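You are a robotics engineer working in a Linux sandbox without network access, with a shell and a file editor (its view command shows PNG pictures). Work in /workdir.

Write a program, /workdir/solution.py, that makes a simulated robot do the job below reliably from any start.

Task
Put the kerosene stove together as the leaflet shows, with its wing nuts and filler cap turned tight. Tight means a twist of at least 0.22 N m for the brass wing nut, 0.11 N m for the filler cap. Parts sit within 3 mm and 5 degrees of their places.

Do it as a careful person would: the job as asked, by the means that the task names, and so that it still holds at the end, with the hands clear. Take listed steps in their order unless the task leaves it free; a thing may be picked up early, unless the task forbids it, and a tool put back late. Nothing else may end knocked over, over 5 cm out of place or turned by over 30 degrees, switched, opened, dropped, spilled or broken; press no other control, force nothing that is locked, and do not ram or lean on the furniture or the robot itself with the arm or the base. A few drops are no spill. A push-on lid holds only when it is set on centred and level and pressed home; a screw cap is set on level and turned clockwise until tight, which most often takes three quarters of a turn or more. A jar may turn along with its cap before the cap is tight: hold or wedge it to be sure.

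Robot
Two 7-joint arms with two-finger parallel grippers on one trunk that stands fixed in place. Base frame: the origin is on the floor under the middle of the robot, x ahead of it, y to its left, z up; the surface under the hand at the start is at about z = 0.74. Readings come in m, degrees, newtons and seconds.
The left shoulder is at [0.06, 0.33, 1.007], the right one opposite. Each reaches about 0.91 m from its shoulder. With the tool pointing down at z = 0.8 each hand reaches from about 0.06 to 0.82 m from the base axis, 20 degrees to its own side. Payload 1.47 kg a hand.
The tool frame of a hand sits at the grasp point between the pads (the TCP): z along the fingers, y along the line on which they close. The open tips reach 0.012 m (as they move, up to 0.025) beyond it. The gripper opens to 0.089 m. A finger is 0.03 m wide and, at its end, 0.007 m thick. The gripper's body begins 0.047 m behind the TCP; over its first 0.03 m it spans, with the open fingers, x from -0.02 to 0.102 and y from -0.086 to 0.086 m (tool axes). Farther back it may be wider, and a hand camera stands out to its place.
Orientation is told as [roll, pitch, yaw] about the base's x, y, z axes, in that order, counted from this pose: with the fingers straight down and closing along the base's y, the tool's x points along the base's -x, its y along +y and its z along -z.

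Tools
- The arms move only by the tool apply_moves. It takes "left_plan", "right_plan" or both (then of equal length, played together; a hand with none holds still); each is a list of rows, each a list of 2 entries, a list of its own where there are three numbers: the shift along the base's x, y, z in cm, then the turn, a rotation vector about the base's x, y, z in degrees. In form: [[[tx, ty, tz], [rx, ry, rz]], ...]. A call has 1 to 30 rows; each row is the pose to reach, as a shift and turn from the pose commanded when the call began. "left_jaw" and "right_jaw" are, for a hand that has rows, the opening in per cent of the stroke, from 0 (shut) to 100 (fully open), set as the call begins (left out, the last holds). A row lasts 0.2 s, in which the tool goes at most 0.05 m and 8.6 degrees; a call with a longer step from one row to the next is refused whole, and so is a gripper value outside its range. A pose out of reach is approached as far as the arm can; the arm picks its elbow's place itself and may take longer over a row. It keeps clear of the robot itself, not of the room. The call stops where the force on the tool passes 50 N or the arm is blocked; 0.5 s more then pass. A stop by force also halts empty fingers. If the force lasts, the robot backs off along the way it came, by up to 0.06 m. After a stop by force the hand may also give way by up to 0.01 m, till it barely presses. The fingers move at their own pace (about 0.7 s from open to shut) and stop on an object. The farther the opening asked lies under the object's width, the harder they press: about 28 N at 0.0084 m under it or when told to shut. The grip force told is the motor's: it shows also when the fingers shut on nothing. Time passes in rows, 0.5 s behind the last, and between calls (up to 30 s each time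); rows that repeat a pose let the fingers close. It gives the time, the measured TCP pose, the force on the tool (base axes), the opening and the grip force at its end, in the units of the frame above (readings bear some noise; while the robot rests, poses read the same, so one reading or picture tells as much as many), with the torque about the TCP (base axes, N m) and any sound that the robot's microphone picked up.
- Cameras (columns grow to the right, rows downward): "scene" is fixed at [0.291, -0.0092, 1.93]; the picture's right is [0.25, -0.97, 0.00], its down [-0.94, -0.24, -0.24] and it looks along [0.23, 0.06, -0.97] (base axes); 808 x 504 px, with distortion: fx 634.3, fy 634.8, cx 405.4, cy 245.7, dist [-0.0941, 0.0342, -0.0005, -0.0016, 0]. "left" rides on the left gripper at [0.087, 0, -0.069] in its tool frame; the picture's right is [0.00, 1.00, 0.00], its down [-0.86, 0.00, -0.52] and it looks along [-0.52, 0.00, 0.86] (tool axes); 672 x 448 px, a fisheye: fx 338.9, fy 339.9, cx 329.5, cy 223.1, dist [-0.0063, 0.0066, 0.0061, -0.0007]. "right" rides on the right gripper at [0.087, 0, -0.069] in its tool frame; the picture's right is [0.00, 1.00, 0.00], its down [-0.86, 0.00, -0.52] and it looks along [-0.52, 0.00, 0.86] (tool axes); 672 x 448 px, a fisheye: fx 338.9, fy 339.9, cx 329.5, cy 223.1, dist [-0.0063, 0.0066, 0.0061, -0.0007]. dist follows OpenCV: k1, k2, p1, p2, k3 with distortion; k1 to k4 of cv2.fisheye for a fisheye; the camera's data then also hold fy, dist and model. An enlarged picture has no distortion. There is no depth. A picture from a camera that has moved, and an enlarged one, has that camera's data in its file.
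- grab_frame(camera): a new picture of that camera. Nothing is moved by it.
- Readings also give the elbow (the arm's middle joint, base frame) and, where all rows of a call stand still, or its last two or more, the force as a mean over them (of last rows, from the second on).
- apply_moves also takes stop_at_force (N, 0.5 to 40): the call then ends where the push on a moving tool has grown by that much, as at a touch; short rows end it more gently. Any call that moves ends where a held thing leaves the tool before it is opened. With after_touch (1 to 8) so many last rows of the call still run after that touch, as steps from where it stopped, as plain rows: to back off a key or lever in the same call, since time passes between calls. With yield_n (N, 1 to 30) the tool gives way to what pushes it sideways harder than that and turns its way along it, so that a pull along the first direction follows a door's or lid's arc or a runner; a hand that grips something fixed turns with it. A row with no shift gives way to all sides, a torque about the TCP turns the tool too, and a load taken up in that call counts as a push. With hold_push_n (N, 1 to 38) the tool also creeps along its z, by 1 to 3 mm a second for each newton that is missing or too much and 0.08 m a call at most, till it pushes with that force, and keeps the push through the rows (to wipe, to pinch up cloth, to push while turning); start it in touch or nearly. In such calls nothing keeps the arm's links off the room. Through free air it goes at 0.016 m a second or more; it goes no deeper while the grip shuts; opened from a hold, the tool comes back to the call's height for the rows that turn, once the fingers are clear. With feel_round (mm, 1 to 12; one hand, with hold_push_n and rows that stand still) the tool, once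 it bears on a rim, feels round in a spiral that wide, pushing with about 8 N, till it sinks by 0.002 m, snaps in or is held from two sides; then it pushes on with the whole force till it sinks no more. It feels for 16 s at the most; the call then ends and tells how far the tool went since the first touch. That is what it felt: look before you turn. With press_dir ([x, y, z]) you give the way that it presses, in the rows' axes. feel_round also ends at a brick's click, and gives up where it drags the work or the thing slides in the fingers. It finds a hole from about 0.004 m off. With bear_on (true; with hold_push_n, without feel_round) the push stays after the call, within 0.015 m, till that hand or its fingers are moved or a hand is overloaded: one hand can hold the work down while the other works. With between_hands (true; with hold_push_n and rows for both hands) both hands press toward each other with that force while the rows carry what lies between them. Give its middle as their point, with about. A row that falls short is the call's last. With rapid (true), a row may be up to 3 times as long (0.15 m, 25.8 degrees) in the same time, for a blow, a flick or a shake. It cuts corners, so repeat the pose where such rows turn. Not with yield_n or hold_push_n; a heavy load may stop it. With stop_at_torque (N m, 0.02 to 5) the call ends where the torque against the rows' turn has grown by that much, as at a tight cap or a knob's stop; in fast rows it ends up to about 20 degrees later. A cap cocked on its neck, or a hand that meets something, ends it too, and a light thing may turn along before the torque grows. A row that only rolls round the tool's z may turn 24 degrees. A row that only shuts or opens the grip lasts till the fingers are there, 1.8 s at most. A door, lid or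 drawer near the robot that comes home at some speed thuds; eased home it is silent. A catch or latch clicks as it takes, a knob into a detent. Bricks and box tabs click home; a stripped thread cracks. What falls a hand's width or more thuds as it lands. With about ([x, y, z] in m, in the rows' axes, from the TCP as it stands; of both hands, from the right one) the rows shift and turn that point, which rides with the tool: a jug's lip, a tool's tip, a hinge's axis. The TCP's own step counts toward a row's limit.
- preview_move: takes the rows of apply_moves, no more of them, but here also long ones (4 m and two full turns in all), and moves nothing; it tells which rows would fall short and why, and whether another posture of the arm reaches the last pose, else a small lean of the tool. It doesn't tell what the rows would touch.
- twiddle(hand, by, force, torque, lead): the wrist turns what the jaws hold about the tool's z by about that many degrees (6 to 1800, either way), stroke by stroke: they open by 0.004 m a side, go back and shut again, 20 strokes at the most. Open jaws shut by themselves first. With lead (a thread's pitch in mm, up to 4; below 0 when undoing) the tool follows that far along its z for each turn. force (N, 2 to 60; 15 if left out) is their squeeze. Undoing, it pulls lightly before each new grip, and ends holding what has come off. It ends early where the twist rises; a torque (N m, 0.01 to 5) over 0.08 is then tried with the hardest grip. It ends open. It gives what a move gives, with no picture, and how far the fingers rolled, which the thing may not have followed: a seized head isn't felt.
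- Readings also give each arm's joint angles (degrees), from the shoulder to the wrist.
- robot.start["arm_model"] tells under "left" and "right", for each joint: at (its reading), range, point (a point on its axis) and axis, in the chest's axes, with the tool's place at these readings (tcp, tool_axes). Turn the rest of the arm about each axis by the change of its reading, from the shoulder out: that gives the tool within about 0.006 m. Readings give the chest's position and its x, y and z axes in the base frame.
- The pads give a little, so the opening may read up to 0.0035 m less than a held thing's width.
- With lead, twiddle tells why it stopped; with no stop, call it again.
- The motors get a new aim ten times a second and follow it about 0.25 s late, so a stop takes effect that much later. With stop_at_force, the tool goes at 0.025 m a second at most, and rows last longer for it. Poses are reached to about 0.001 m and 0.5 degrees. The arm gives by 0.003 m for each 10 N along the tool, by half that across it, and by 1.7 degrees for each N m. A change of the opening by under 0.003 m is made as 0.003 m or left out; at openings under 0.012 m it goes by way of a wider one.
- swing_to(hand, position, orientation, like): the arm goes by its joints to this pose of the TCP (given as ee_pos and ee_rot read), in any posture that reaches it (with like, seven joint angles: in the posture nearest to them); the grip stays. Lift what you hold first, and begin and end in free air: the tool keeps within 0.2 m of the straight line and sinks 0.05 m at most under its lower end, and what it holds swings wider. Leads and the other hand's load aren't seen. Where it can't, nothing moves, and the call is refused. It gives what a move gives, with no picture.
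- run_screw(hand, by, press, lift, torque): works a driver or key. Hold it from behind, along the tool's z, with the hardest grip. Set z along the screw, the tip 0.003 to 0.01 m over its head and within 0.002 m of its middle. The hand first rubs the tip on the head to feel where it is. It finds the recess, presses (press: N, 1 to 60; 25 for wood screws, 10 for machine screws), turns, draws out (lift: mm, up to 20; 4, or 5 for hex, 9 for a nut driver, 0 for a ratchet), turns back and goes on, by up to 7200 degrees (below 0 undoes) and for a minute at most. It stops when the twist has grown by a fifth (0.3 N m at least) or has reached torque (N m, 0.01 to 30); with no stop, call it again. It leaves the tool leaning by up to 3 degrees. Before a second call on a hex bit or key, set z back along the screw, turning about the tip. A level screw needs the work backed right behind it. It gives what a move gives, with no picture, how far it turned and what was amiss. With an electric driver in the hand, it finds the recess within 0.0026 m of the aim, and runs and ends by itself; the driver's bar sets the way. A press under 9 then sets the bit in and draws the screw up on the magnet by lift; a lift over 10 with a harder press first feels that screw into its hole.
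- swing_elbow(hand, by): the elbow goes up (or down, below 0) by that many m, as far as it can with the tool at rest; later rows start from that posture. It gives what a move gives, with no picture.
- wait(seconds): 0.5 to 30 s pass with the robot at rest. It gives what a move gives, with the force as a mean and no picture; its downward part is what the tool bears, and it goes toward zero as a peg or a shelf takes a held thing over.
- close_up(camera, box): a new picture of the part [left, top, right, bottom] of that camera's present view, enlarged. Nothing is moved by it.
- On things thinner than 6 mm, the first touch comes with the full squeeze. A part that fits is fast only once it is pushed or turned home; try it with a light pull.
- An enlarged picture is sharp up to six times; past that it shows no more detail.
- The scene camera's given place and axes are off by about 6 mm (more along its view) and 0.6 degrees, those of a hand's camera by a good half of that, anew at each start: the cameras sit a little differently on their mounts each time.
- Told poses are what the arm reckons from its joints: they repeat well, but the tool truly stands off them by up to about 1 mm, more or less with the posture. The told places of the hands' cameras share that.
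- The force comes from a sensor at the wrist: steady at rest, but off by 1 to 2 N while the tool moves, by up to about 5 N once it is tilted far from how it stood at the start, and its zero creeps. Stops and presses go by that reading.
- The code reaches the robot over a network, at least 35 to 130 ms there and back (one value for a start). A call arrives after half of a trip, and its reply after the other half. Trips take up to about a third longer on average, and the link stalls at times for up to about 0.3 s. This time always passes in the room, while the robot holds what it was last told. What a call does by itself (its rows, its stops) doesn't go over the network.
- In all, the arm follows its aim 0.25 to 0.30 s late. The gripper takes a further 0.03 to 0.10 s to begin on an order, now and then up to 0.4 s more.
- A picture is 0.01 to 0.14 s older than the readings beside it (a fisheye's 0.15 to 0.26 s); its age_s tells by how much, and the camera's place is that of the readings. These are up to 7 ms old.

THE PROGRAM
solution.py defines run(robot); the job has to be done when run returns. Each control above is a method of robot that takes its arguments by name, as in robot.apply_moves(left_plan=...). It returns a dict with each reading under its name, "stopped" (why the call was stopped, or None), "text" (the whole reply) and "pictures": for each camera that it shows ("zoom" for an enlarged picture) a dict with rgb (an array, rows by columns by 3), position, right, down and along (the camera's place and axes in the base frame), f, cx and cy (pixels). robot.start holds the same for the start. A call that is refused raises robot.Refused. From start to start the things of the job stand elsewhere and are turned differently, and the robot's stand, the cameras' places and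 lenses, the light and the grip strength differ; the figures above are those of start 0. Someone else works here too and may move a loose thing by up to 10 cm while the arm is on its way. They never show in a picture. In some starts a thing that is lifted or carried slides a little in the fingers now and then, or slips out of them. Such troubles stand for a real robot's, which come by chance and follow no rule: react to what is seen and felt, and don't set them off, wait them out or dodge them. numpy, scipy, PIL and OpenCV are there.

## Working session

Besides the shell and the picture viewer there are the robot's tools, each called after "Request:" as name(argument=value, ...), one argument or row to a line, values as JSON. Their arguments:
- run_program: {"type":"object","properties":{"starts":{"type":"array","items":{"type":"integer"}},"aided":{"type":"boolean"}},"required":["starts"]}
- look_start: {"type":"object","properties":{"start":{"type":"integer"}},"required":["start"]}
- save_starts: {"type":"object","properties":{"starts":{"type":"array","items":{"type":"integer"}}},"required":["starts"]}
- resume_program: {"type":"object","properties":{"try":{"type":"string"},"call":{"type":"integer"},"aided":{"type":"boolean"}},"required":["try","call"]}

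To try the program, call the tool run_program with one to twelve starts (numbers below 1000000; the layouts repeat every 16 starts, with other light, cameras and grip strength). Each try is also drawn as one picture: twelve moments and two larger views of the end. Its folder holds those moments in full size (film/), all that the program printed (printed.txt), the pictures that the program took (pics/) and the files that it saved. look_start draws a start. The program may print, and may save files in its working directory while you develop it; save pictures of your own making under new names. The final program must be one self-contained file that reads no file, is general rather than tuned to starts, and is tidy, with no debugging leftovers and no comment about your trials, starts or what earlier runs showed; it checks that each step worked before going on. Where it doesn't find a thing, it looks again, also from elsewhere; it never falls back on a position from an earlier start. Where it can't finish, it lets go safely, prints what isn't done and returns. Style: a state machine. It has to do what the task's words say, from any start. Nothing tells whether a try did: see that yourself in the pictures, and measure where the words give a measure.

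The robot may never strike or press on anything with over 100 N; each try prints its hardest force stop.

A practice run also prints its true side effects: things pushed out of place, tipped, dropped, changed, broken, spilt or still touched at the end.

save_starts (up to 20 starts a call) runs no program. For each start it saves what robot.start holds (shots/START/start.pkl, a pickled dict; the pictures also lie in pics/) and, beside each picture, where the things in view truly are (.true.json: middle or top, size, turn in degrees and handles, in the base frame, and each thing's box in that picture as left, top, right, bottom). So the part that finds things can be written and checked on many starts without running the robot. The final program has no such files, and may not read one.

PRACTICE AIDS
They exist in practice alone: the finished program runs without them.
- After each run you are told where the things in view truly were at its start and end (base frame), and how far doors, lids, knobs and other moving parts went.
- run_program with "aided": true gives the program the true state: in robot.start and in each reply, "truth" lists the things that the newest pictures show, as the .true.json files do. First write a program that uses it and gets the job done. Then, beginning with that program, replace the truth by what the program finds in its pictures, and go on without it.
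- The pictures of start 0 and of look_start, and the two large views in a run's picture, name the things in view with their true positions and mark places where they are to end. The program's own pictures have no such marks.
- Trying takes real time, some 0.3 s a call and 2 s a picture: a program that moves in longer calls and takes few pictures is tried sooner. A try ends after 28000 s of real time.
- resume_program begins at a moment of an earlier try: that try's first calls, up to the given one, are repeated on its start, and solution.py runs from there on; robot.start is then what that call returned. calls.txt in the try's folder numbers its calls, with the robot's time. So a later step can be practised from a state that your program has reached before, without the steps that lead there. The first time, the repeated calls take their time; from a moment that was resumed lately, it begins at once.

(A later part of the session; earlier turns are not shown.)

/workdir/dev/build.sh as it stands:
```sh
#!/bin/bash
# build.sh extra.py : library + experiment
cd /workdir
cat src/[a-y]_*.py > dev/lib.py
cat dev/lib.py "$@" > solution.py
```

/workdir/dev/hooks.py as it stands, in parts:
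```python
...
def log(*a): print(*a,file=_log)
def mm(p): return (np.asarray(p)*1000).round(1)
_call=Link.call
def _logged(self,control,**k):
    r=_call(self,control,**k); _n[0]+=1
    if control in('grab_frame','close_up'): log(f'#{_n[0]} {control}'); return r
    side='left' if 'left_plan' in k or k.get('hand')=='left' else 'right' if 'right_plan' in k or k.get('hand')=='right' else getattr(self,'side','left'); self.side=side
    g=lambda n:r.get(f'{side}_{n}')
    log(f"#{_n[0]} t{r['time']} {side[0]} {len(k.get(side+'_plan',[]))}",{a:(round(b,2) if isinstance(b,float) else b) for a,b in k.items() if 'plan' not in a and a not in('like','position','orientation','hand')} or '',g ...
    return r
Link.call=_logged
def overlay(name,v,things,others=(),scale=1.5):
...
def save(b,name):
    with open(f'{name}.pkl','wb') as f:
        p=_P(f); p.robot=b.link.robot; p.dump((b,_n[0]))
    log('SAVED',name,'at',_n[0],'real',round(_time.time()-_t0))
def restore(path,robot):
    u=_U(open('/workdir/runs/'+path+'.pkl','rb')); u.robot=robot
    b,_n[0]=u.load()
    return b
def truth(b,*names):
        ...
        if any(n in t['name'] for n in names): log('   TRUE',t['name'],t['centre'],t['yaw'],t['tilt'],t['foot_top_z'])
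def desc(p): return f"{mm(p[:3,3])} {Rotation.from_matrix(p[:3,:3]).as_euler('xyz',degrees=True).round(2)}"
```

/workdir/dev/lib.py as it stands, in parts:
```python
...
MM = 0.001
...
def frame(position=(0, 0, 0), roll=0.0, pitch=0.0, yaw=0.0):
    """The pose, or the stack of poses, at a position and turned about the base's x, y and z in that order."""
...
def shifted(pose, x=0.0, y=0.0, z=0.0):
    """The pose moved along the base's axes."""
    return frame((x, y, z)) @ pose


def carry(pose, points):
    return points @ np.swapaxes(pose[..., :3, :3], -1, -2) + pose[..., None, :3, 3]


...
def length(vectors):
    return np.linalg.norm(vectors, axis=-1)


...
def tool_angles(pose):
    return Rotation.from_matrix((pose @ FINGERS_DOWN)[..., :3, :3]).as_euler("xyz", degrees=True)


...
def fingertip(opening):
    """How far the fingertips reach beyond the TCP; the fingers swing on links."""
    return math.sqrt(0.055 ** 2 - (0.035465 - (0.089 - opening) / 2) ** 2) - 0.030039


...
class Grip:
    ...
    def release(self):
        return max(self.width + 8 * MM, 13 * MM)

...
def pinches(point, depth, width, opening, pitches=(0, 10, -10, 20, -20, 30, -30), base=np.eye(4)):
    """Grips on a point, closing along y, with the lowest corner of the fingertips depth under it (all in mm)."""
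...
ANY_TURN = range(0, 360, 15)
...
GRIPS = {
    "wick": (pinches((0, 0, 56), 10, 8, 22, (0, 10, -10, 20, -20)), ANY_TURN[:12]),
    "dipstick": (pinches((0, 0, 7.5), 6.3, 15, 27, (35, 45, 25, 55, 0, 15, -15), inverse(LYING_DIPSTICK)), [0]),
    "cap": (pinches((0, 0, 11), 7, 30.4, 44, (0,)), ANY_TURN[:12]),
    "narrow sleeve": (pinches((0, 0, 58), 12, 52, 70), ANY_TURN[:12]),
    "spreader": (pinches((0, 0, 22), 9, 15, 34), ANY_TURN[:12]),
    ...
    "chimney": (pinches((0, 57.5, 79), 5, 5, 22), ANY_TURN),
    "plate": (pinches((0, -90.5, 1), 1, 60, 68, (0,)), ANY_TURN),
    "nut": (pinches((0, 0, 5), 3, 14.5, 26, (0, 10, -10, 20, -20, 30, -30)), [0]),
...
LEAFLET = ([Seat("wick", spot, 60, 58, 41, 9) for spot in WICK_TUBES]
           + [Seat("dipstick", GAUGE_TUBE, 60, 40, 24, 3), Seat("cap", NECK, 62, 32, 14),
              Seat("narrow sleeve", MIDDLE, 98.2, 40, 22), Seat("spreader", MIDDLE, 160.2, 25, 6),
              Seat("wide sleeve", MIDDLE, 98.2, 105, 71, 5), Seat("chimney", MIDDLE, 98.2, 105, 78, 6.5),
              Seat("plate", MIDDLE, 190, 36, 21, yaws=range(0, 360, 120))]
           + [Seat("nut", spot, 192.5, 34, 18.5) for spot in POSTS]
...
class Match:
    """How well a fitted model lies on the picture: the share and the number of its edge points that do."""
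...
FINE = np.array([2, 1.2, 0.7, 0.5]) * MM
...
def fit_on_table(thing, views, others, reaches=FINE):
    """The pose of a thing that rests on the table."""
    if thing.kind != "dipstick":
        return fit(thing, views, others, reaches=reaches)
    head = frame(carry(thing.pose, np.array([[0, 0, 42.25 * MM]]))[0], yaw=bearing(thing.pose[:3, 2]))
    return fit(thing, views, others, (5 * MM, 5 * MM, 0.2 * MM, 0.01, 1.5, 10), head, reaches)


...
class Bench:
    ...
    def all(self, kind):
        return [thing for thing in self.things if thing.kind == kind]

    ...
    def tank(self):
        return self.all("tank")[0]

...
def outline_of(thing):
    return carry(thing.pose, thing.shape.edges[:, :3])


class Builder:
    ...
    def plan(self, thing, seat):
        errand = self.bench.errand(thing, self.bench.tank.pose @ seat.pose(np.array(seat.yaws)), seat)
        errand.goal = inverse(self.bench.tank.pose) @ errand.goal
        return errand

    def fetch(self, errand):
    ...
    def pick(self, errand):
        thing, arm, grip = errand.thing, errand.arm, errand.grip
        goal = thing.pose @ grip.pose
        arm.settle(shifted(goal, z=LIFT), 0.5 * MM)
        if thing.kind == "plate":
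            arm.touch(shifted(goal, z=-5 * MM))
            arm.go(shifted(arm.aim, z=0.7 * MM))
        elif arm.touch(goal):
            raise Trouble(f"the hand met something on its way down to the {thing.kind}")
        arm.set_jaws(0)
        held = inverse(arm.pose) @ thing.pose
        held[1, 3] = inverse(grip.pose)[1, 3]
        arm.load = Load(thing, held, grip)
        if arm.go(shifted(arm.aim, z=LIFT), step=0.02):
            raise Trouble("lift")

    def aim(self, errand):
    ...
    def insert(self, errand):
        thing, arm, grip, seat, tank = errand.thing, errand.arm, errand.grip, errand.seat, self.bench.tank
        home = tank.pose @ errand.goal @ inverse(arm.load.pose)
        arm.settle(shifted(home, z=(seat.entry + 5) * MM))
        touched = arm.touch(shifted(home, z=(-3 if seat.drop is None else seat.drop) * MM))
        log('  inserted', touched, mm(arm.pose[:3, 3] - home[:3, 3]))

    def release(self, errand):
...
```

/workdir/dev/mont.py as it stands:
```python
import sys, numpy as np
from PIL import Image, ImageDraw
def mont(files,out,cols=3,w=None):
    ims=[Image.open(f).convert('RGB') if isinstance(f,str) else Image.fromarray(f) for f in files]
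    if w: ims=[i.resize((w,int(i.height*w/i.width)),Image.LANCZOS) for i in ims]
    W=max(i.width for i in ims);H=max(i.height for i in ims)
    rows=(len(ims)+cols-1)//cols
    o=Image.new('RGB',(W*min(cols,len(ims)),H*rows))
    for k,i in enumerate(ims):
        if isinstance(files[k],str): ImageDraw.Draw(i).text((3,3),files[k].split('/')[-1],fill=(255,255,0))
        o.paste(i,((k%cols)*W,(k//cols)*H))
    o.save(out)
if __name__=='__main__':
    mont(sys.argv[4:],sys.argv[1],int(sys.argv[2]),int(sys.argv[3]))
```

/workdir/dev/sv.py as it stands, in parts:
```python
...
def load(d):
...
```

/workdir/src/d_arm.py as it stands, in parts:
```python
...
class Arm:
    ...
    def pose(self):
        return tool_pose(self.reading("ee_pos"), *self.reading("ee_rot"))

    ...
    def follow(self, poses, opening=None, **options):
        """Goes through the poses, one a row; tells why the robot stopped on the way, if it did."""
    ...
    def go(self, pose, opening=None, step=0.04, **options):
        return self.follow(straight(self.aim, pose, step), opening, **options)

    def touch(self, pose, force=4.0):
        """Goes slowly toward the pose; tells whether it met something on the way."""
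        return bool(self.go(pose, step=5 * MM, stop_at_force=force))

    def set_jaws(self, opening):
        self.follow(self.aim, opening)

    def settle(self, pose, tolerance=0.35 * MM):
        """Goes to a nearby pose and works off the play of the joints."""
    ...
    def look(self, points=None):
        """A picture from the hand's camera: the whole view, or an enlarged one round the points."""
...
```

```bash
cd /workdir && python - <<'E'
p='dev/hooks.py'; s=open(p).read()
a=s.index('def _logged('); b=s.index('Link.call=_logged')
s=s[:a]+'''def _f(v,d=1,k=1): return ','.join(f'{x*k:.{d}f}' for x in v)
def _logged(self,control,**k):
    r=_call(self,control,**k); _n[0]+=1
    if control in('grab_frame','close_up'): return r
    side='left' if 'left_plan' in k or k.get('hand')=='left' else 'right' if 'right_plan' in k or k.get('hand')=='right' else getattr(self,'side','left'); self.side=side
    g=lambda n:r.get(f'{side}_{n}')
    opts=' '.join(f"{a.split('_')[-1]}={b:.3g}" if isinstance(b,float) else f'{a}={b}' for a,b in k.items() if 'plan' not in a and a not in('like','position','orientation','hand'))
    st=(r['stopped'] or ''); st=st.split('): ')[-1][:40] if st else ''
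    log(f"#{_n[0]} t{r['time']:.0f} {side[0]}{len(k.get(side+'_plan',[]))} {opts} P{_f(g('ee_pos'),1,1000)} R{_f(g('ee_rot'))} F{_f(g('ft_force'))} T{_f(g('wrist_torque'),2)} w{g('width')*1000:.1f}/{g('grip_force'):.0f} {st}",*[v for a,v in r.items() if 'sound' in a],'| q',_f(g('joint angles'),0))
    return r
'''+s[b:]
s=s.replace('''def desc(p): return f"{mm(p[:3,3])} {Rotation.from_matrix(p[:3,:3]).as_euler('xyz',degrees=True).round(2)}"''','''def desc(p): return f"[{_f(p[:3,3],1,1000)} | {_f(Rotation.from_matrix(p[:3,:3]).as_euler('xyz',degrees=True))}]"
Match.__repr__=lambda m:f'M({m.share:.2f},{m.count})'
def shot(a,name,half=0.045,z=0.02):
    v=a.look(carry(a.pose,np.array([[0,-half,z],[0,half,z]]))); cv2.imwrite(f's{_n[0]:04d}_{name}.jpg',v.rgb[...,::-1]); return v''')
open(p,'w').write(s)
E
cat > dev/last.sh <<'E'
#!/bin/bash
# last.sh [grep pattern] : log of the newest run, without joints
d=${D:-$(ls -d /workdir/runs/* | tail -1)}; echo $d; grep -E "${1:-.}" $d/log.txt | sed -E 's/ *\| q .*//; s/ +/ /g' | cut -c1-${2:-200}
E
cat > dev/e13.py <<'E'
def run(robot):
    b=restore('019_start0/chimney',robot); a=b.arms[0]
    e=b.plan(b.bench.all('plate')[0],LEAFLET[12]); b.fetch(e)
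    save(b,'above')
    goal=e.thing.pose@e.grip.pose
    a.settle(shifted(goal,z=0.02),0.5*MM); a.set_jaws(0.066); a.touch(shifted(goal,z=-5*MM)); shot(a,'touch')
    a.go(shifted(a.aim,z=1.0*MM)); a.set_jaws(0.062); shot(a,'62')
    a.set_jaws(0.0585); shot(a,'58')
    for i in range(6):
        if a.follow([shifted(a.aim,z=3*MM)]*3): break
        shot(a,'up')
E
dev/build.sh dev/hooks.py dev/e13.py
```

```text
(no output)
```

Request:
resume_program(
  try="runs/019_start0",
  call=76,
)

```text
start 0: the program crashed; ended at 146 s after 1 calls; force stops 0; side effects: stove spreader is still touched; picture: runs/020_start0/film.png
truly, at the start (base frame, m): stove tank middle [0.564, 0.18, 0.845], turned -74.0 degrees; stove wick middle [0.374, 0.5, 0.778], turned -93.0 degrees; stove wick middle [0.372, 0.468, 0.778], turned -93.0 degrees; stove wick middle [0.371, 0.436, 0.778], turned -93.0 degrees; stove wick middle [0.369, 0.404, 0.778], turned -93.0 degrees; stove wick middle [0.368, 0.372, 0.778], turned -93.0 degrees; stove wick middle [0.366, 0.34, 0.778], turned -93.0 degrees; fuel dipstick middle [0.347, 0.596, 0.746], turned -128.0 degrees; narrow flame sleeve middle [0.434, -0.197, 0.774], turned -118.0 degrees; flame spreader middle [0.531, -0.257, 0.754], turned 176.0 degrees; wide flame sleeve middle [0.505, -0.381, 0.779], turned 106.0 degrees; stove chimney middle [0.384, -0.048, 0.782], turned -88.0 degrees; stove top plate middle [0.565, 0.492, 0.746], turned 102.0 degrees; pan ring middle [0.605, -0.1, 0.76], turned -84.0 degrees; brass wing nut middle [0.392, 0.222, 0.749], turned -74.0 degrees; brass wing nut middle [0.366, 0.089, 0.749], turned -141.0 degrees
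truly, at the end (base frame, m): stove tank middle [0.564, 0.18, 0.845], turned -74.0 degrees; stove wick middle [0.374, 0.5, 0.778], turned -93.0 degrees; stove wick middle [0.372, 0.468, 0.778], turned -93.0 degrees; stove wick middle [0.371, 0.436, 0.778], turned -93.0 degrees; stove wick middle [0.369, 0.404, 0.778], turned -93.0 degrees; stove wick middle [0.368, 0.372, 0.778], turned -93.0 degrees; stove wick middle [0.366, 0.34, 0.778], turned -93.0 degrees; fuel dipstick middle [0.347, 0.596, 0.746], turned -128.0 degrees; narrow flame sleeve middle [0.565, 0.181, 0.872], turned 168.0 degrees; flame spreader middle [0.564, 0.18, 0.924], turned -49.0 degrees; wide flame sleeve middle [0.505, -0.381, 0.779], turned 106.0 degrees; stove chimney middle [0.384, -0.048, 0.782], turned -88.0 degrees; stove top plate middle [0.565, 0.492, 0.746], turned 102.0 degrees; pan ring middle [0.605, -0.1, 0.76], turned -84.0 degrees; brass wing nut middle [0.392, 0.222, 0.749], turned -74.0 degrees; brass wing nut middle [0.366, 0.089, 0.749], turned -141.0 degrees
Traceback (most recent call last):
  File "solution.py", line 1291, in run
    e=b.plan(b.bench.all('plate')[0],LEAFLET[12]); b.fetch(e)
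                                                   ~~~~~~~^^^
  File "solution.py", line 1182, in fetch
    self.bench.travel(arm, shifted(thing.pose @ grip.pose, z=LIFT), grip.opening)
    ~~~~~~~~~~~~~~~~~^^^^^^^^^^^^^^^^^^^^^^^^^^^^^^^^^^^^^^^^^^^^^^^^^^^^^^^^^^^^
  File "solution.py", line 1035, in travel
    self.move(arm, goal, opening)
    ~~~~~~~~~^^^^^^^^^^^^^^^^^^^^
  File "solution.py", line 1022, in move
    raise Trouble(f"the {arm.side} hand was stopped on its way ({stopped})")
<run_path>.Trouble: the left hand was stopped on its way (it fell short)
```

```bash
cd /workdir && dev/last.sh; head -3 runs/019_start0/calls.txt; tail -12 runs/019_start0/calls.txt
```

```text
/workdir/runs/020_start0
#120 t146 l22 jaw=76.4 P407.7,825.5,1022.8 R0.7,0.0,92.9 F-0.3,0.4,0.0 T-0.05,-0.04,0.00 w67.8/0
1 0.9 s apply_moves
2 1.9 s apply_moves
3 5.9 s swing_to
116 216.1 s apply_moves
117 217.2 s apply_moves
118 218.5 s apply_moves
119 218.6 s close_up
120 223.8 s apply_moves
121 223.9 s close_up
122 225.0 s apply_moves
123 225.8 s apply_moves
124 230.7 s apply_moves
125 231.6 s apply_moves
126 233.4 s apply_moves
127 234.8 s apply_moves
```

Request:
resume_program(
  try="runs/019_start0",
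  call=119,
)

```text
start 0: the program crashed; ended at 222 s after 1 calls; force stops 0; side effects: none; picture: runs/021_start0/film.png
truly, at the start (base frame, m): stove tank middle [0.564, 0.18, 0.845], turned -74.0 degrees; stove wick middle [0.374, 0.5, 0.778], turned -93.0 degrees; stove wick middle [0.372, 0.468, 0.778], turned -93.0 degrees; stove wick middle [0.371, 0.436, 0.778], turned -93.0 degrees; stove wick middle [0.369, 0.404, 0.778], turned -93.0 degrees; stove wick middle [0.368, 0.372, 0.778], turned -93.0 degrees; stove wick middle [0.366, 0.34, 0.778], turned -93.0 degrees; fuel dipstick middle [0.347, 0.596, 0.746], turned -128.0 degrees; narrow flame sleeve middle [0.434, -0.197, 0.774], turned -118.0 degrees; flame spreader middle [0.531, -0.257, 0.754], turned 176.0 degrees; wide flame sleeve middle [0.505, -0.381, 0.779], turned 106.0 degrees; stove chimney middle [0.384, -0.048, 0.782], turned -88.0 degrees; stove top plate middle [0.565, 0.492, 0.746], turned 102.0 degrees; pan ring middle [0.605, -0.1, 0.76], turned -84.0 degrees; brass wing nut middle [0.392, 0.222, 0.749], turned -74.0 degrees; brass wing nut middle [0.366, 0.089, 0.749], turned -141.0 degrees
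truly, at the end (base frame, m): stove tank middle [0.564, 0.18, 0.845], turned -74.0 degrees; stove wick middle [0.374, 0.5, 0.778], turned -93.0 degrees; stove wick middle [0.372, 0.468, 0.778], turned -93.0 degrees; stove wick middle [0.371, 0.436, 0.778], turned -93.0 degrees; stove wick middle [0.369, 0.404, 0.778], turned -93.0 degrees; stove wick middle [0.368, 0.372, 0.778], turned -93.0 degrees; stove wick middle [0.366, 0.34, 0.778], turned -93.0 degrees; fuel dipstick middle [0.347, 0.596, 0.746], turned -128.0 degrees; narrow flame sleeve middle [0.563, 0.18, 0.872], turned 167.0 degrees; flame spreader middle [0.562, 0.18, 0.912], turned -49.0 degrees; wide flame sleeve middle [0.552, 0.183, 0.884], turned -68.0 degrees; stove chimney middle [0.388, -0.026, 0.782], turned -91.0 degrees; stove top plate middle [0.565, 0.492, 0.746], turned 102.0 degrees; pan ring middle [0.605, -0.1, 0.76], turned -84.0 degrees; brass wing nut middle [0.392, 0.222, 0.749], turned -74.0 degrees; brass wing nut middle [0.366, 0.089, 0.749], turned -141.0 degrees
Traceback (most recent call last):
  File "solution.py", line 1291, in run
    e=b.plan(b.bench.all('plate')[0],LEAFLET[12]); b.fetch(e)
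                                                   ~~~~~~~^^^
  File "solution.py", line 1182, in fetch
    self.bench.travel(arm, shifted(thing.pose @ grip.pose, z=LIFT), grip.opening)
    ~~~~~~~~~~~~~~~~~^^^^^^^^^^^^^^^^^^^^^^^^^^^^^^^^^^^^^^^^^^^^^^^^^^^^^^^^^^^^
  File "solution.py", line 1035, in travel
    self.move(arm, goal, opening)
    ~~~~~~~~~^^^^^^^^^^^^^^^^^^^^
  File "solution.py", line 1022, in move
    raise Trouble(f"the {arm.side} hand was stopped on its way ({stopped})")
<run_path>.Trouble: the left hand was stopped on its way (it fell short)
```

```bash
cd /workdir && dev/last.sh; d=$(ls -d runs/* | tail -1); python dev/mont.py v/a.png 4 400 $d/s0*.jpg
```

```text
/workdir/runs/021_start0
#120 t222 l22 jaw=76.4 P654.8,510.4,842.4 R-0.2,0.0,101.3 F-0.3,0.3,-0.2 T-0.03,-0.06,0.02 w67.8/0Traceback (most recent call last):
  File "/workdir/dev/mont.py", line 14, in <module>
    mont(sys.argv[4:],sys.argv[1],int(sys.argv[2]),int(sys.argv[3]))
    ~~~~^^^^^^^^^^^^^^^^^^^^^^^^^^^^^^^^^^^^^^^^^^^^^^^^^^^^^^^^^^^^
  File "/workdir/dev/mont.py", line 4, in mont
    ims=[Image.open(f).convert('RGB') if isinstance(f,str) else Image.fromarray(f) for f in files]
         ~~~~~~~~~~^^^
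    fp = builtins.open(filename, "rb")
FileNotFoundError: [Errno 2] No such file or directory: 'runs/021_start0/s0*.jpg'
```

View /workdir/v/a.png

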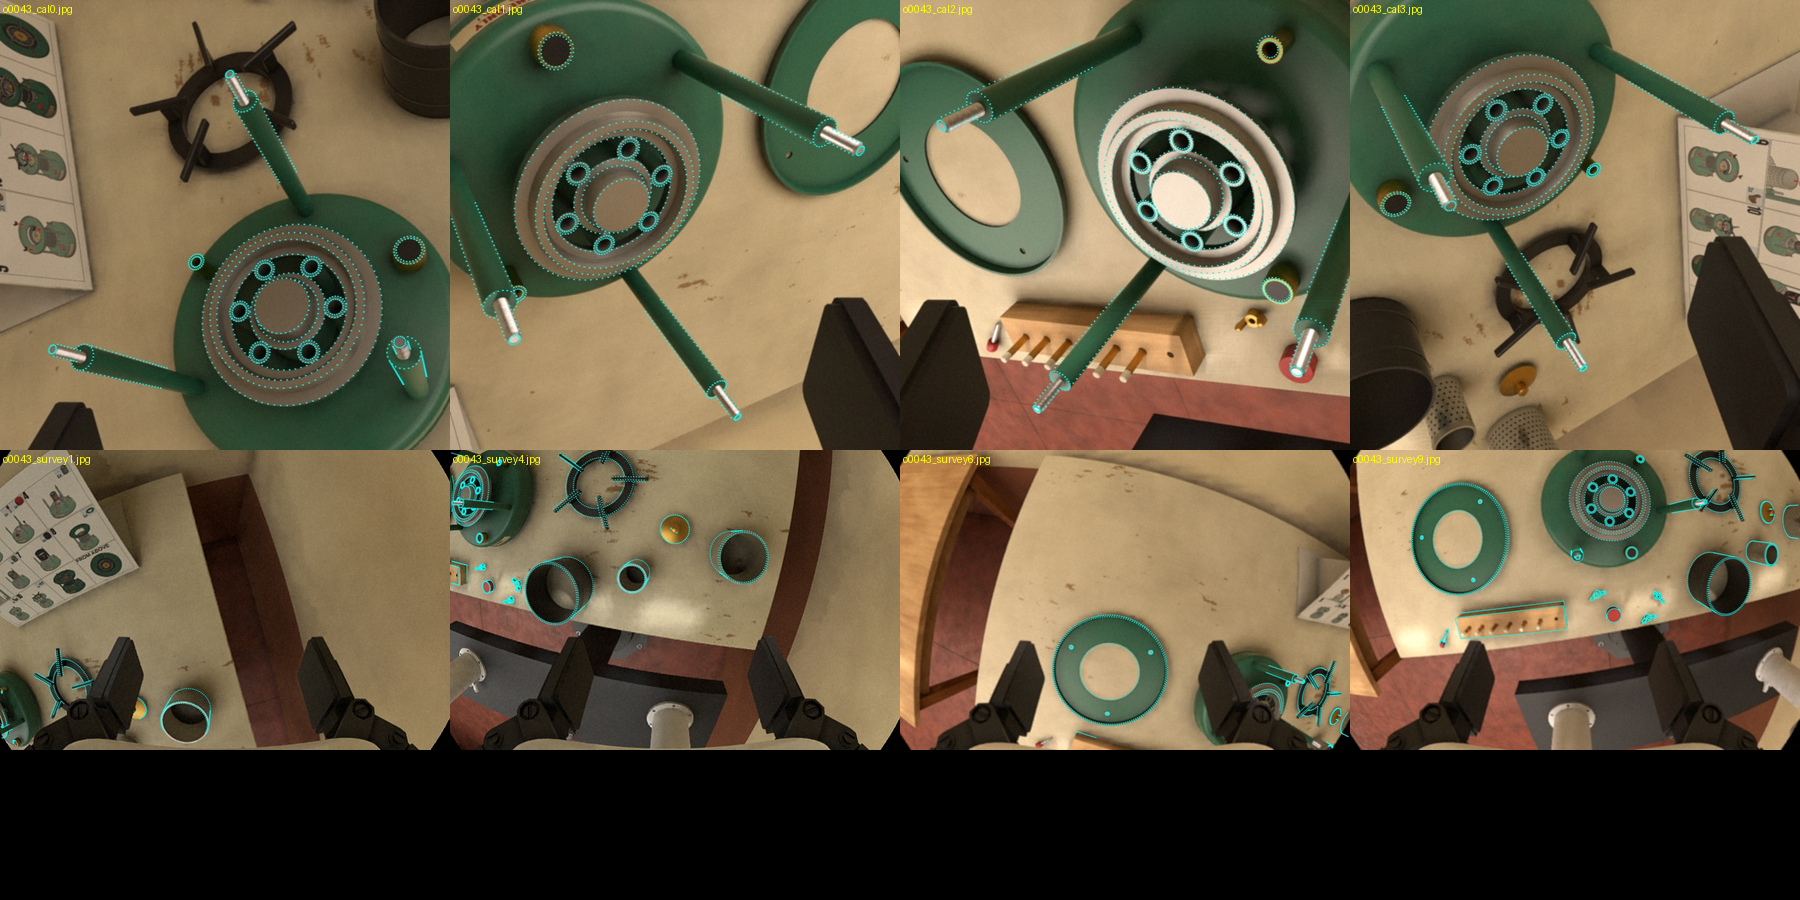

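```bash
cd /workdir && python - <<'E'
p='dev/hooks.py'; s=open(p).read()
s=s.replace('''    b,_n[0]=u.load()
''','''    b,_n[0]=u.load(); b.link.readings.update(robot.start)
    for a in b.arms:
        if length(a.aim[:3,3]-a.pose[:3,3])>0.002: log('REPLAY DIVERGED',desc(a.aim),desc(a.pose)); a.aim=a.pose
''')
open(p,'w').write(s)
E
sed -i 's#019_start0/chimney#017_start0/surveyed#' dev/e13.py; dev/build.sh dev/hooks.py dev/e13.py; rm v/a.png
```

```text
(no output)
```

Request:
resume_program(
  try="runs/017_start0",
  call=43,
)

```text
start 0: the program ran to its end; ended at 101 s after 24 calls; force stops 0; side effects: none; picture: runs/022_start0/film.png
truly, at the start (base frame, m): stove tank middle [0.564, 0.18, 0.845], turned -74.0 degrees; stove wick middle [0.374, 0.5, 0.778], turned -93.0 degrees; stove wick middle [0.372, 0.468, 0.778], turned -93.0 degrees; stove wick middle [0.371, 0.436, 0.778], turned -93.0 degrees; stove wick middle [0.369, 0.404, 0.778], turned -93.0 degrees; stove wick middle [0.368, 0.372, 0.778], turned -93.0 degrees; stove wick middle [0.366, 0.34, 0.778], turned -93.0 degrees; fuel dipstick middle [0.347, 0.596, 0.746], turned -128.0 degrees; narrow flame sleeve middle [0.434, -0.197, 0.774], turned -118.0 degrees; flame spreader middle [0.531, -0.257, 0.754], turned 176.0 degrees; wide flame sleeve middle [0.505, -0.381, 0.779], turned 106.0 degrees; stove chimney middle [0.384, -0.048, 0.782], turned -88.0 degrees; stove top plate middle [0.565, 0.492, 0.746], turned 102.0 degrees; pan ring middle [0.605, -0.1, 0.76], turned -84.0 degrees; brass wing nut middle [0.392, 0.222, 0.749], turned -74.0 degrees; brass wing nut middle [0.366, 0.089, 0.749], turned -141.0 degrees
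truly, at the end (base frame, m): stove tank middle [0.564, 0.18, 0.845], turned -74.0 degrees; stove wick middle [0.374, 0.5, 0.778], turned -93.0 degrees; stove wick middle [0.372, 0.468, 0.778], turned -93.0 degrees; stove wick middle [0.371, 0.436, 0.778], turned -93.0 degrees; stove wick middle [0.369, 0.404, 0.778], turned -93.0 degrees; stove wick middle [0.368, 0.372, 0.778], turned -93.0 degrees; stove wick middle [0.366, 0.34, 0.778], turned -93.0 degrees; fuel dipstick middle [0.347, 0.596, 0.746], turned -128.0 degrees; narrow flame sleeve middle [0.434, -0.197, 0.774], turned -118.0 degrees; flame spreader middle [0.531, -0.257, 0.754], turned 176.0 degrees; wide flame sleeve middle [0.505, -0.381, 0.779], turned 106.0 degrees; stove chimney middle [0.384, -0.048, 0.782], turned -88.0 degrees; stove top plate middle [0.565, 0.492, 0.746], turned 102.0 degrees; pan ring middle [0.605, -0.1, 0.76], turned -84.0 degrees; brass wing nut middle [0.392, 0.222, 0.749], turned -74.0 degrees; brass wing nut middle [0.366, 0.089, 0.749], turned -141.0 degrees
```

```bash
cd /workdir && dev/last.sh; d=$(ls -d runs/* | tail -1); python dev/mont.py v/a.png 4 400 $d/s0*.jpg
```

```text
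/workdir/runs/022_start0
#44 t80 l0 P347.1,445.8,1160.1 R-0.1,0.2,-158.0 F-0.4,-0.1,-0.6 T0.02,-0.08,0.00 w89.0/0
#45 t84 l14 jaw=76.4 P654.7,510.1,855.7 R0.0,-0.2,101.4 F0.0,0.1,-0.1 T0.00,0.01,0.00 w67.8/0
 found plate [565.2,491.3,740.4 | 0.1,-0.0,101.6] moved [-1. -0.7 0.3] M(0.81,379)
SAVED above at 46 real 14
#47 t86 l5 P653.5,509.4,781.3 R0.0,-0.1,101.5 F-0.3,0.2,0.1 T-0.02,-0.06,0.01 w67.8/0
#48 t87 l1 jaw=74.2 P653.8,509.5,781.0 R0.0,-0.1,101.5 F-0.5,0.0,0.0 T0.01,-0.08,-0.01 w64.6/0
#49 t89 l6 force=4 P654.0,509.5,760.0 R0.0,-0.1,101.5 F0.1,0.3,0.6 T-0.02,-0.03,0.00 w64.6/0 the force on the tool changed by as much
#51 t90 l1 P653.9,509.6,760.6 R0.0,-0.1,101.5 F-0.2,0.1,0.1 T-0.01,-0.04,0.00 w64.6/0
#52 t91 l1 jaw=69.7 P653.9,509.6,760.6 R0.0,-0.1,101.5 F-0.1,0.1,0.2 T0.00,-0.03,0.00 w62.1/0
#54 t92 l1 jaw=65.7 P653.8,509.6,761.3 R0.0,-0.1,101.4 F-1.4,0.2,1.5 T-0.07,-0.05,0.00 w57.9/0
#56 t94 l3 P653.5,509.5,763.6 R0.0,-0.1,101.5 F-0.3,0.1,-0.3 T0.00,-0.04,-0.01 w57.9/0
#58 t95 l3 P653.9,509.6,766.8 R0.0,-0.1,101.5 F-0.2,0.1,-0.1 T-0.01,-0.03,-0.01 w57.9/0
#60 t97 l3 P653.7,509.7,769.7 R0.0,-0.1,101.5 F0.1,-0.2,-0.2 T0.03,0.01,-0.01 w57.9/0
#62 t98 l3 P653.6,509.4,772.9 R0.0,-0.1,101.5 F-0.1,0.1,-0.3 T0.00,0.00,0.00 w57.9/0
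#64 t99 l3 P653.1,509.6,776.0 R0.0,-0.1,101.5 F-0.2,0.1,-0.1 T0.00,-0.03,-0.01 w57.9/0
#66 t101 l3 P653.4,509.4,779.0 R0.0,-0.1,101.5 F-0.4,-0.1,-0.1 T0.02,-0.05,0.00 w57.9/0
```

View /workdir/v/a.png

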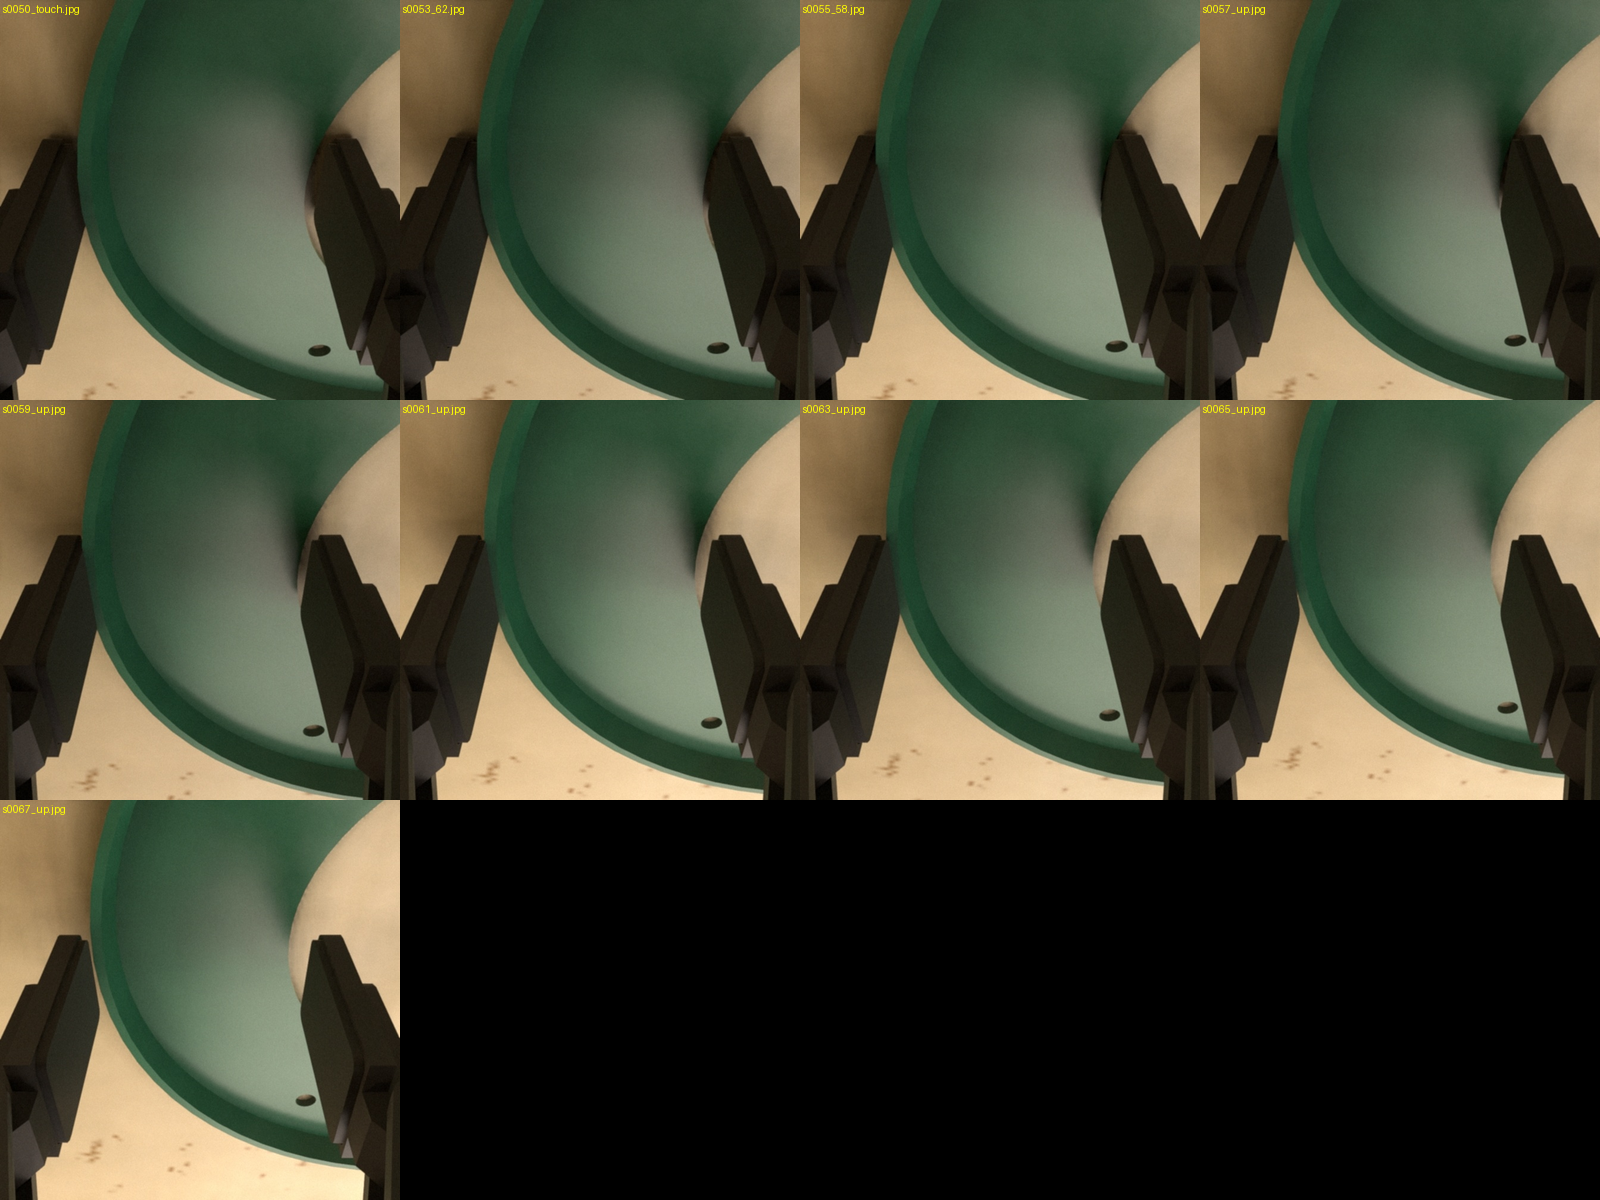

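```bash
cd /workdir && cat > dev/e14.py <<'E'
def run(robot):
    b=restore('022_start0/above',robot); a=b.arms[0]; th=b.bench.all('plate')[0]
    for name,az,roll,pitch,up,close in (('gentle',0,0,0,1.4,0.0555),('hard',0,0,0,1.4,0),('az10',10,0,0,1.4,0),('roll+',0,4,0,1.4,0),('roll-',0,-4,0,1.4,0),('pitch',0,0,15,1.4,0)):
        log('==',name)
        g=pinches((0,-90,1),1,58,64,(pitch,))[0]
        goal=th.pose@frame(yaw=az)@g.pose@frame((0,0,0.021))@frame(roll=roll)@frame((0,0,-0.021))
        a.go(shifted(goal,z=0.02),0.064); a.touch(shifted(goal,z=-5*MM))
        a.go(shifted(a.aim,z=up*MM)); z0=a.aim.copy(); a.set_jaws(close); shot(a,name+'_closed')
        for h in (3,10,30):
            if a.follow([shifted(z0,z=h*MM)]*3): break
        shot(a,name+'_up')
        a.touch(shifted(z0,z=0.5*MM),6); a.set_jaws(0.066); a.go(shifted(a.aim,z=0.09))
        v=a.look(outline_of(th)); th.pose,m=fit_on_table(th,[v],[],np.r_[8*MM,4*MM,3*MM,FINE]); log('  plate',desc(th.pose),m)
E
dev/build.sh dev/hooks.py dev/e14.py
```

```text
(no output)
```

Request:
resume_program(
  try="runs/022_start0",
  call=46,
)

```text
start 0: the program ran to its end; ended at 170 s after 78 calls; force stops 0; side effects: none; picture: runs/023_start0/film.png
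truly, at the start (base frame, m): stove tank middle [0.564, 0.18, 0.845], turned -74.0 degrees; stove wick middle [0.374, 0.5, 0.778], turned -93.0 degrees; stove wick middle [0.372, 0.468, 0.778], turned -93.0 degrees; stove wick middle [0.371, 0.436, 0.778], turned -93.0 degrees; stove wick middle [0.369, 0.404, 0.778], turned -93.0 degrees; stove wick middle [0.368, 0.372, 0.778], turned -93.0 degrees; stove wick middle [0.366, 0.34, 0.778], turned -93.0 degrees; fuel dipstick middle [0.347, 0.596, 0.746], turned -128.0 degrees; narrow flame sleeve middle [0.434, -0.197, 0.774], turned -118.0 degrees; flame spreader middle [0.531, -0.257, 0.754], turned 176.0 degrees; wide flame sleeve middle [0.505, -0.381, 0.779], turned 106.0 degrees; stove chimney middle [0.384, -0.048, 0.782], turned -88.0 degrees; stove top plate middle [0.565, 0.492, 0.746], turned 102.0 degrees; pan ring middle [0.605, -0.1, 0.76], turned -84.0 degrees; brass wing nut middle [0.392, 0.222, 0.749], turned -74.0 degrees; brass wing nut middle [0.366, 0.089, 0.749], turned -141.0 degrees
truly, at the end (base frame, m): stove tank middle [0.564, 0.18, 0.845], turned -74.0 degrees; stove wick middle [0.374, 0.5, 0.778], turned -93.0 degrees; stove wick middle [0.372, 0.468, 0.778], turned -93.0 degrees; stove wick middle [0.371, 0.436, 0.778], turned -93.0 degrees; stove wick middle [0.369, 0.404, 0.778], turned -93.0 degrees; stove wick middle [0.368, 0.372, 0.778], turned -93.0 degrees; stove wick middle [0.366, 0.34, 0.778], turned -93.0 degrees; fuel dipstick middle [0.347, 0.596, 0.746], turned -128.0 degrees; narrow flame sleeve middle [0.434, -0.197, 0.774], turned -118.0 degrees; flame spreader middle [0.531, -0.257, 0.754], turned 176.0 degrees; wide flame sleeve middle [0.505, -0.381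, 0.779], turned 106.0 degrees; stove chimney middle [0.384, -0.048, 0.782], turned -88.0 degrees; stove top plate middle [0.535, 0.488, 0.746], turned 99.0 degrees; pan ring middle [0.605, -0.1, 0.76], turned -84.0 degrees; brass wing nut middle [0.392, 0.222, 0.749], turned -74.0 degrees; brass wing nut middle [0.366, 0.089, 0.749], turned -141.0 degrees
```

```bash
cd /workdir && dev/last.sh "==|l3 |jaw=0|jaw=62|plate|force=4" 130; d=$(ls -d runs/* | tail -1); python dev/mont.py v/a.png 6 280 $d/s0*.jpg
```

```text
/workdir/runs/023_start0
== gentle
#48 t87 l6 force=4 P653.5,509.5,760.2 R0.0,-0.1,101.4 F0.2,0.3,0.8 T-0.02,0.00,-0.01 w64.0/0 the force on the tool changed by as m
#50 t90 l1 jaw=62.4 P653.3,509.4,761.6 R0.1,-0.1,101.4 F0.2,0.3,-0.1 T0.04,-0.21,-0.01 w57.3/19
#52 t91 l3 P653.2,509.5,763.7 R-0.4,-0.1,101.4 F0.1,0.4,-2.8 T0.00,-0.21,-0.01 w57.3/19
#53 t92 l3 P653.6,509.6,771.8 R-0.2,-0.1,101.4 F-0.1,0.2,-2.9 T0.04,-0.25,0.00 w57.3/18
#54 t93 l3 P653.3,509.4,791.5 R0.0,-0.1,101.4 F-0.2,0.1,-2.9 T0.05,-0.26,0.00 w57.3/19
#58 t98 l3 P653.1,509.5,851.7 R0.0,-0.1,101.5 F-0.1,0.0,-0.4 T0.00,-0.02,-0.01 w65.9/0
 plate [565.2,491.3,740.3 | 0.1,0.0,101.5] M(0.78,363)
== hard
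#61 t101 l6 force=4 P653.8,509.2,760.4 R0.1,0.0,101.9 F-0.3,0.3,0.8 T-0.05,0.00,0.01 w63.4/0 the force on the tool changed by as m
#63 t104 l1 jaw=0 P653.3,509.1,761.7 R0.2,-0.1,101.9 F0.1,0.4,0.0 T-0.06,0.22,0.05 w57.3/27
#65 t105 l3 P653.4,509.2,763.8 R-0.2,0.0,101.9 F0.1,0.4,-2.7 T0.00,-0.21,0.00 w57.3/28
#66 t107 l3 P654.0,509.6,772.2 R0.2,0.0,101.9 F0.0,-0.1,-2.6 T0.06,-0.21,0.00 w57.3/28
#67 t108 l3 P653.6,509.4,791.5 R0.4,0.0,101.9 F0.1,0.0,-3.1 T0.05,-0.22,0.00 w57.3/27
#71 t112 l3 P652.8,509.5,850.9 R0.5,0.0,101.9 F0.0,-0.2,-0.2 T0.04,0.01,0.00 w65.9/0
 plate [566.1,490.8,740.6 | 0.1,0.0,102.0] M(0.80,371)
== az10
#74 t116 l6 force=4 P649.2,525.0,760.5 R0.1,0.0,111.7 F-0.2,0.3,0.2 T-0.01,-0.05,0.00 w62.7/0 the force on the tool changed by as 
#76 t118 l1 jaw=0 P649.0,525.0,761.4 R0.4,0.0,111.8 F-0.5,0.0,0.9 T-0.14,0.30,0.02 w59.5/28
#78 t120 l3 P648.8,524.8,763.6 R-0.1,0.0,111.8 F-0.1,0.1,-2.5 T0.06,-0.17,0.00 w59.5/28
#79 t121 l3 P649.0,525.0,771.5 R-0.2,0.0,111.8 F-0.2,0.2,-2.7 T0.06,-0.24,-0.01 w59.5/28
#80 t122 l3 P649.0,525.2,791.7 R0.0,0.0,111.7 F-0.2,0.0,-2.7 T0.09,-0.25,0.00 w59.5/28
#84 t127 l3 P648.9,524.8,852.2 R0.2,0.0,111.8 F-0.1,0.2,-0.3 T-0.02,-0.01,-0.01 w65.9/0
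 plate [565.3,490.9,740.4 | 0.1,0.0,101.8] M(0.80,371)
== roll+
#87 t130 l6 force=4 P651.9,509.0,762.9 R-3.8,0.1,101.9 F0.3,0.4,0.2 T-0.02,0.00,-0.01 w62.7/0 the force on the tool changed by as 
#89 t132 l1 jaw=0 P651.8,509.0,764.3 R-3.9,0.2,101.8 F-0.4,0.4,1.7 T-0.21,0.61,-0.08 w57.9/28
#91 t134 l3 P651.7,508.9,766.1 R-4.3,0.2,101.9 F-0.3,0.0,-2.9 T0.06,-0.27,-0.01 w57.9/28
#92 t135 l3 P651.8,509.0,773.7 R-3.7,0.2,101.9 F-0.4,0.1,-2.9 T0.03,-0.29,-0.02 w57.9/27
#93 t136 l3 P652.3,509.3,794.4 R-3.7,0.2,101.9 F0.0,0.1,-2.7 T0.04,-0.24,-0.01 w57.9/28
#97 t141 l3 P651.5,508.6,854.6 R-3.7,0.2,101.9 F-0.5,0.0,-0.2 T0.01,-0.06,-0.01 w66.6/0
 plate [566.6,490.6,740.4 | 0.1,0.0,101.8] M(0.74,336)
== roll-
#100 t144 l6 force=4 P656.5,508.6,762.7 R3.9,0.0,101.9 F-0.9,-0.1,0.8 T0.00,-0.07,0.00 w63.4/0 the force on the tool changed by as
#102 t146 l1 jaw=0 P659.0,509.4,767.6 R4.0,0.0,102.0 F1.6,0.9,5.1 T-0.13,0.13,0.00 w2.9/25
#104 t148 l3 P656.2,509.0,767.7 R4.3,0.0,101.9 F1.6,0.9,2.0 T-0.10,0.15,0.01 w2.9/25
#105 t149 l3 P656.1,508.9,773.0 R4.4,0.0,101.9 F-0.9,0.4,-0.8 T-0.12,0.16,0.00 w2.9/25
#106 t150 l3 P656.0,508.7,793.3 R4.3,0.0,101.9 F-0.5,0.0,-0.9 T0.02,0.11,-0.01 w1.9/25
#110 t156 l3 P656.2,509.2,858.1 R4.1,0.0,102.0 F0.1,0.1,0.1 T-0.01,0.00,0.01 w65.6/0
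 plate [561.8,490.0,740.4 | 0.1,0.1,99.4] M(0.12,55)
== pitch
#113 t159 l6 force=4 P652.2,498.4,766.3 R0.2,15.0,99.7 F-0.3,0.3,1.3 T0.01,0.02,0.01 w62.7/0 the force on the tool changed by as m
#115 t161 l1 jaw=0 P654.2,498.6,770.8 R-0.3,14.9,99.2 F1.7,1.1,3.7 T-0.07,0.02,0.00 w4.5/26
#117 t162 l3 P652.8,498.3,770.7 R0.1,15.0,99.2 F1.4,0.5,1.9 T-0.05,0.02,0.03 w4.5/26
#118 t164 l3 P651.9,497.9,776.3 R0.3,15.1,99.3 F-1.0,0.1,-1.4 T-0.11,0.04,0.03 w3.8/26
#119 t165 l3 P651.4,497.7,797.2 R0.2,15.1,99.4 F-0.1,-0.1,-1.3 T-0.11,0.06,0.09 w3.2/26
#123 t170 l3 P651.8,497.6,860.9 R0.1,15.3,99.4 F-0.2,0.0,-0.3 T0.01,-0.03,0.03 w65.6/0
 plate [557.1,490.1,740.4 | 0.1,0.1,106.2] M(0.08,34)
```

```bash
cd /workdir && python - <<'E'
p='src/b_parts.py'; s=open(p).read()
s=s.replace('''    "plate": (pinches((0, -90.5, 1), 1, 60, 68, (0,)), ANY_TURN),''','''    "plate": (pinches((0, 0, 1), 1, 58, 65, (0,), frame((0, -90 * MM, 0.7 * MM), roll=-1.5)), ANY_TURN),''')
open(p,'w').write(s)
p='src/f_task.py'; s=open(p).read()
s=s.replace('''            arm.go(shifted(arm.aim, z=0.7 * MM))
''','''            arm.go(shifted(arm.aim, z=fingertip(grip.width) - fingertip(arm.opening) + 0.3 * MM))
''')
open(p,'w').write(s)
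E
cat > dev/e15.py <<'E'
def run(robot):
    b=restore('022_start0/above',robot); a=b.arms[0]
    for i in (12,14):
        seat=LEAFLET[i]; th=b.bench.all(seat.kind)[-1]
        e=b.plan(th,seat); log('PLAN',seat.kind,e.arm.side,e.effort,tool_angles(e.thing.pose@e.grip.pose),tool_angles(b.bench.tank.pose@e.goal@e.grip.pose))
        b.fetch(e); b.pick(e); b.aim(e); b.insert(e); shot(e.arm,'in'); b.release(e)
        save(b,seat.kind.split()[0])
E
dev/build.sh dev/hooks.py dev/e15.py; python - <<'E'
import sys; sys.path.insert(0,'/workdir/dev')
from lib import *
for g in GRIPS['plate'][0]: print(carry(g.pose,np.array([[0,s*0.029,fingertip(0.058)] for s in (-1,1)])).round(4))
E
```

```text
[[ 0.00e+00 -1.19e-01  1.50e-03]
 [ 0.00e+00 -6.10e-02 -1.00e-04]]
[[ 0.00e+00 -6.10e-02 -1.00e-04]
 [-0.00e+00 -1.19e-01  1.50e-03]]
```

Request:
resume_program(
  try="runs/022_start0",
  call=46,
)

```text
start 0: the program ran to its end; ended at 132 s after 37 calls; force stops 0; side effects: none; picture: runs/024_start0/film.png
truly, at the start (base frame, m): stove tank middle [0.564, 0.18, 0.845], turned -74.0 degrees; stove wick middle [0.374, 0.5, 0.778], turned -93.0 degrees; stove wick middle [0.372, 0.468, 0.778], turned -93.0 degrees; stove wick middle [0.371, 0.436, 0.778], turned -93.0 degrees; stove wick middle [0.369, 0.404, 0.778], turned -93.0 degrees; stove wick middle [0.368, 0.372, 0.778], turned -93.0 degrees; stove wick middle [0.366, 0.34, 0.778], turned -93.0 degrees; fuel dipstick middle [0.347, 0.596, 0.746], turned -128.0 degrees; narrow flame sleeve middle [0.434, -0.197, 0.774], turned -118.0 degrees; flame spreader middle [0.531, -0.257, 0.754], turned 176.0 degrees; wide flame sleeve middle [0.505, -0.381, 0.779], turned 106.0 degrees;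 stove chimney middle [0.384, -0.048, 0.782], turned -88.0 degrees; stove top plate middle [0.565, 0.492, 0.746], turned 102.0 degrees; pan ring middle [0.605, -0.1, 0.76], turned -84.0 degrees; brass wing nut middle [0.392, 0.222, 0.749], turned -74.0 degrees; brass wing nut middle [0.366, 0.089, 0.749], turned -141.0 degrees
truly, at the end (base frame, m): stove tank middle [0.564, 0.18, 0.845], turned -74.0 degrees; stove wick middle [0.374, 0.5, 0.778], turned -93.0 degrees; stove wick middle [0.372, 0.468, 0.778], turned -93.0 degrees; stove wick middle [0.371, 0.436, 0.778], turned -93.0 degrees; stove wick middle [0.369, 0.404, 0.778], turned -93.0 degrees; stove wick middle [0.368, 0.372, 0.778], turned -93.0 degrees; stove wick middle [0.366, 0.34, 0.778], turned -93.0 degrees; fuel dipstick middle [0.347, 0.596, 0.746], turned -128.0 degrees; narrow flame sleeve middle [0.434, -0.197, 0.774], turned -118.0 degrees; flame spreader middle [0.531, -0.257, 0.754], turned 176.0 degrees; wide flame sleeve middle [0.505, -0.381, 0.779], turned 106.0 degrees; stove chimney middle [0.384, -0.048, 0.782], turned -88.0 degrees; stove top plate middle [0.563, 0.18, 0.936], turned 46.0 degrees; pan ring middle [0.605, -0.1, 0.76], turned -84.0 degrees; brass wing nut middle [0.392, 0.222, 0.749], turned -74.0 degrees; brass wing nut middle [0.495, 0.247, 0.948], turned -42.0 degrees
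```

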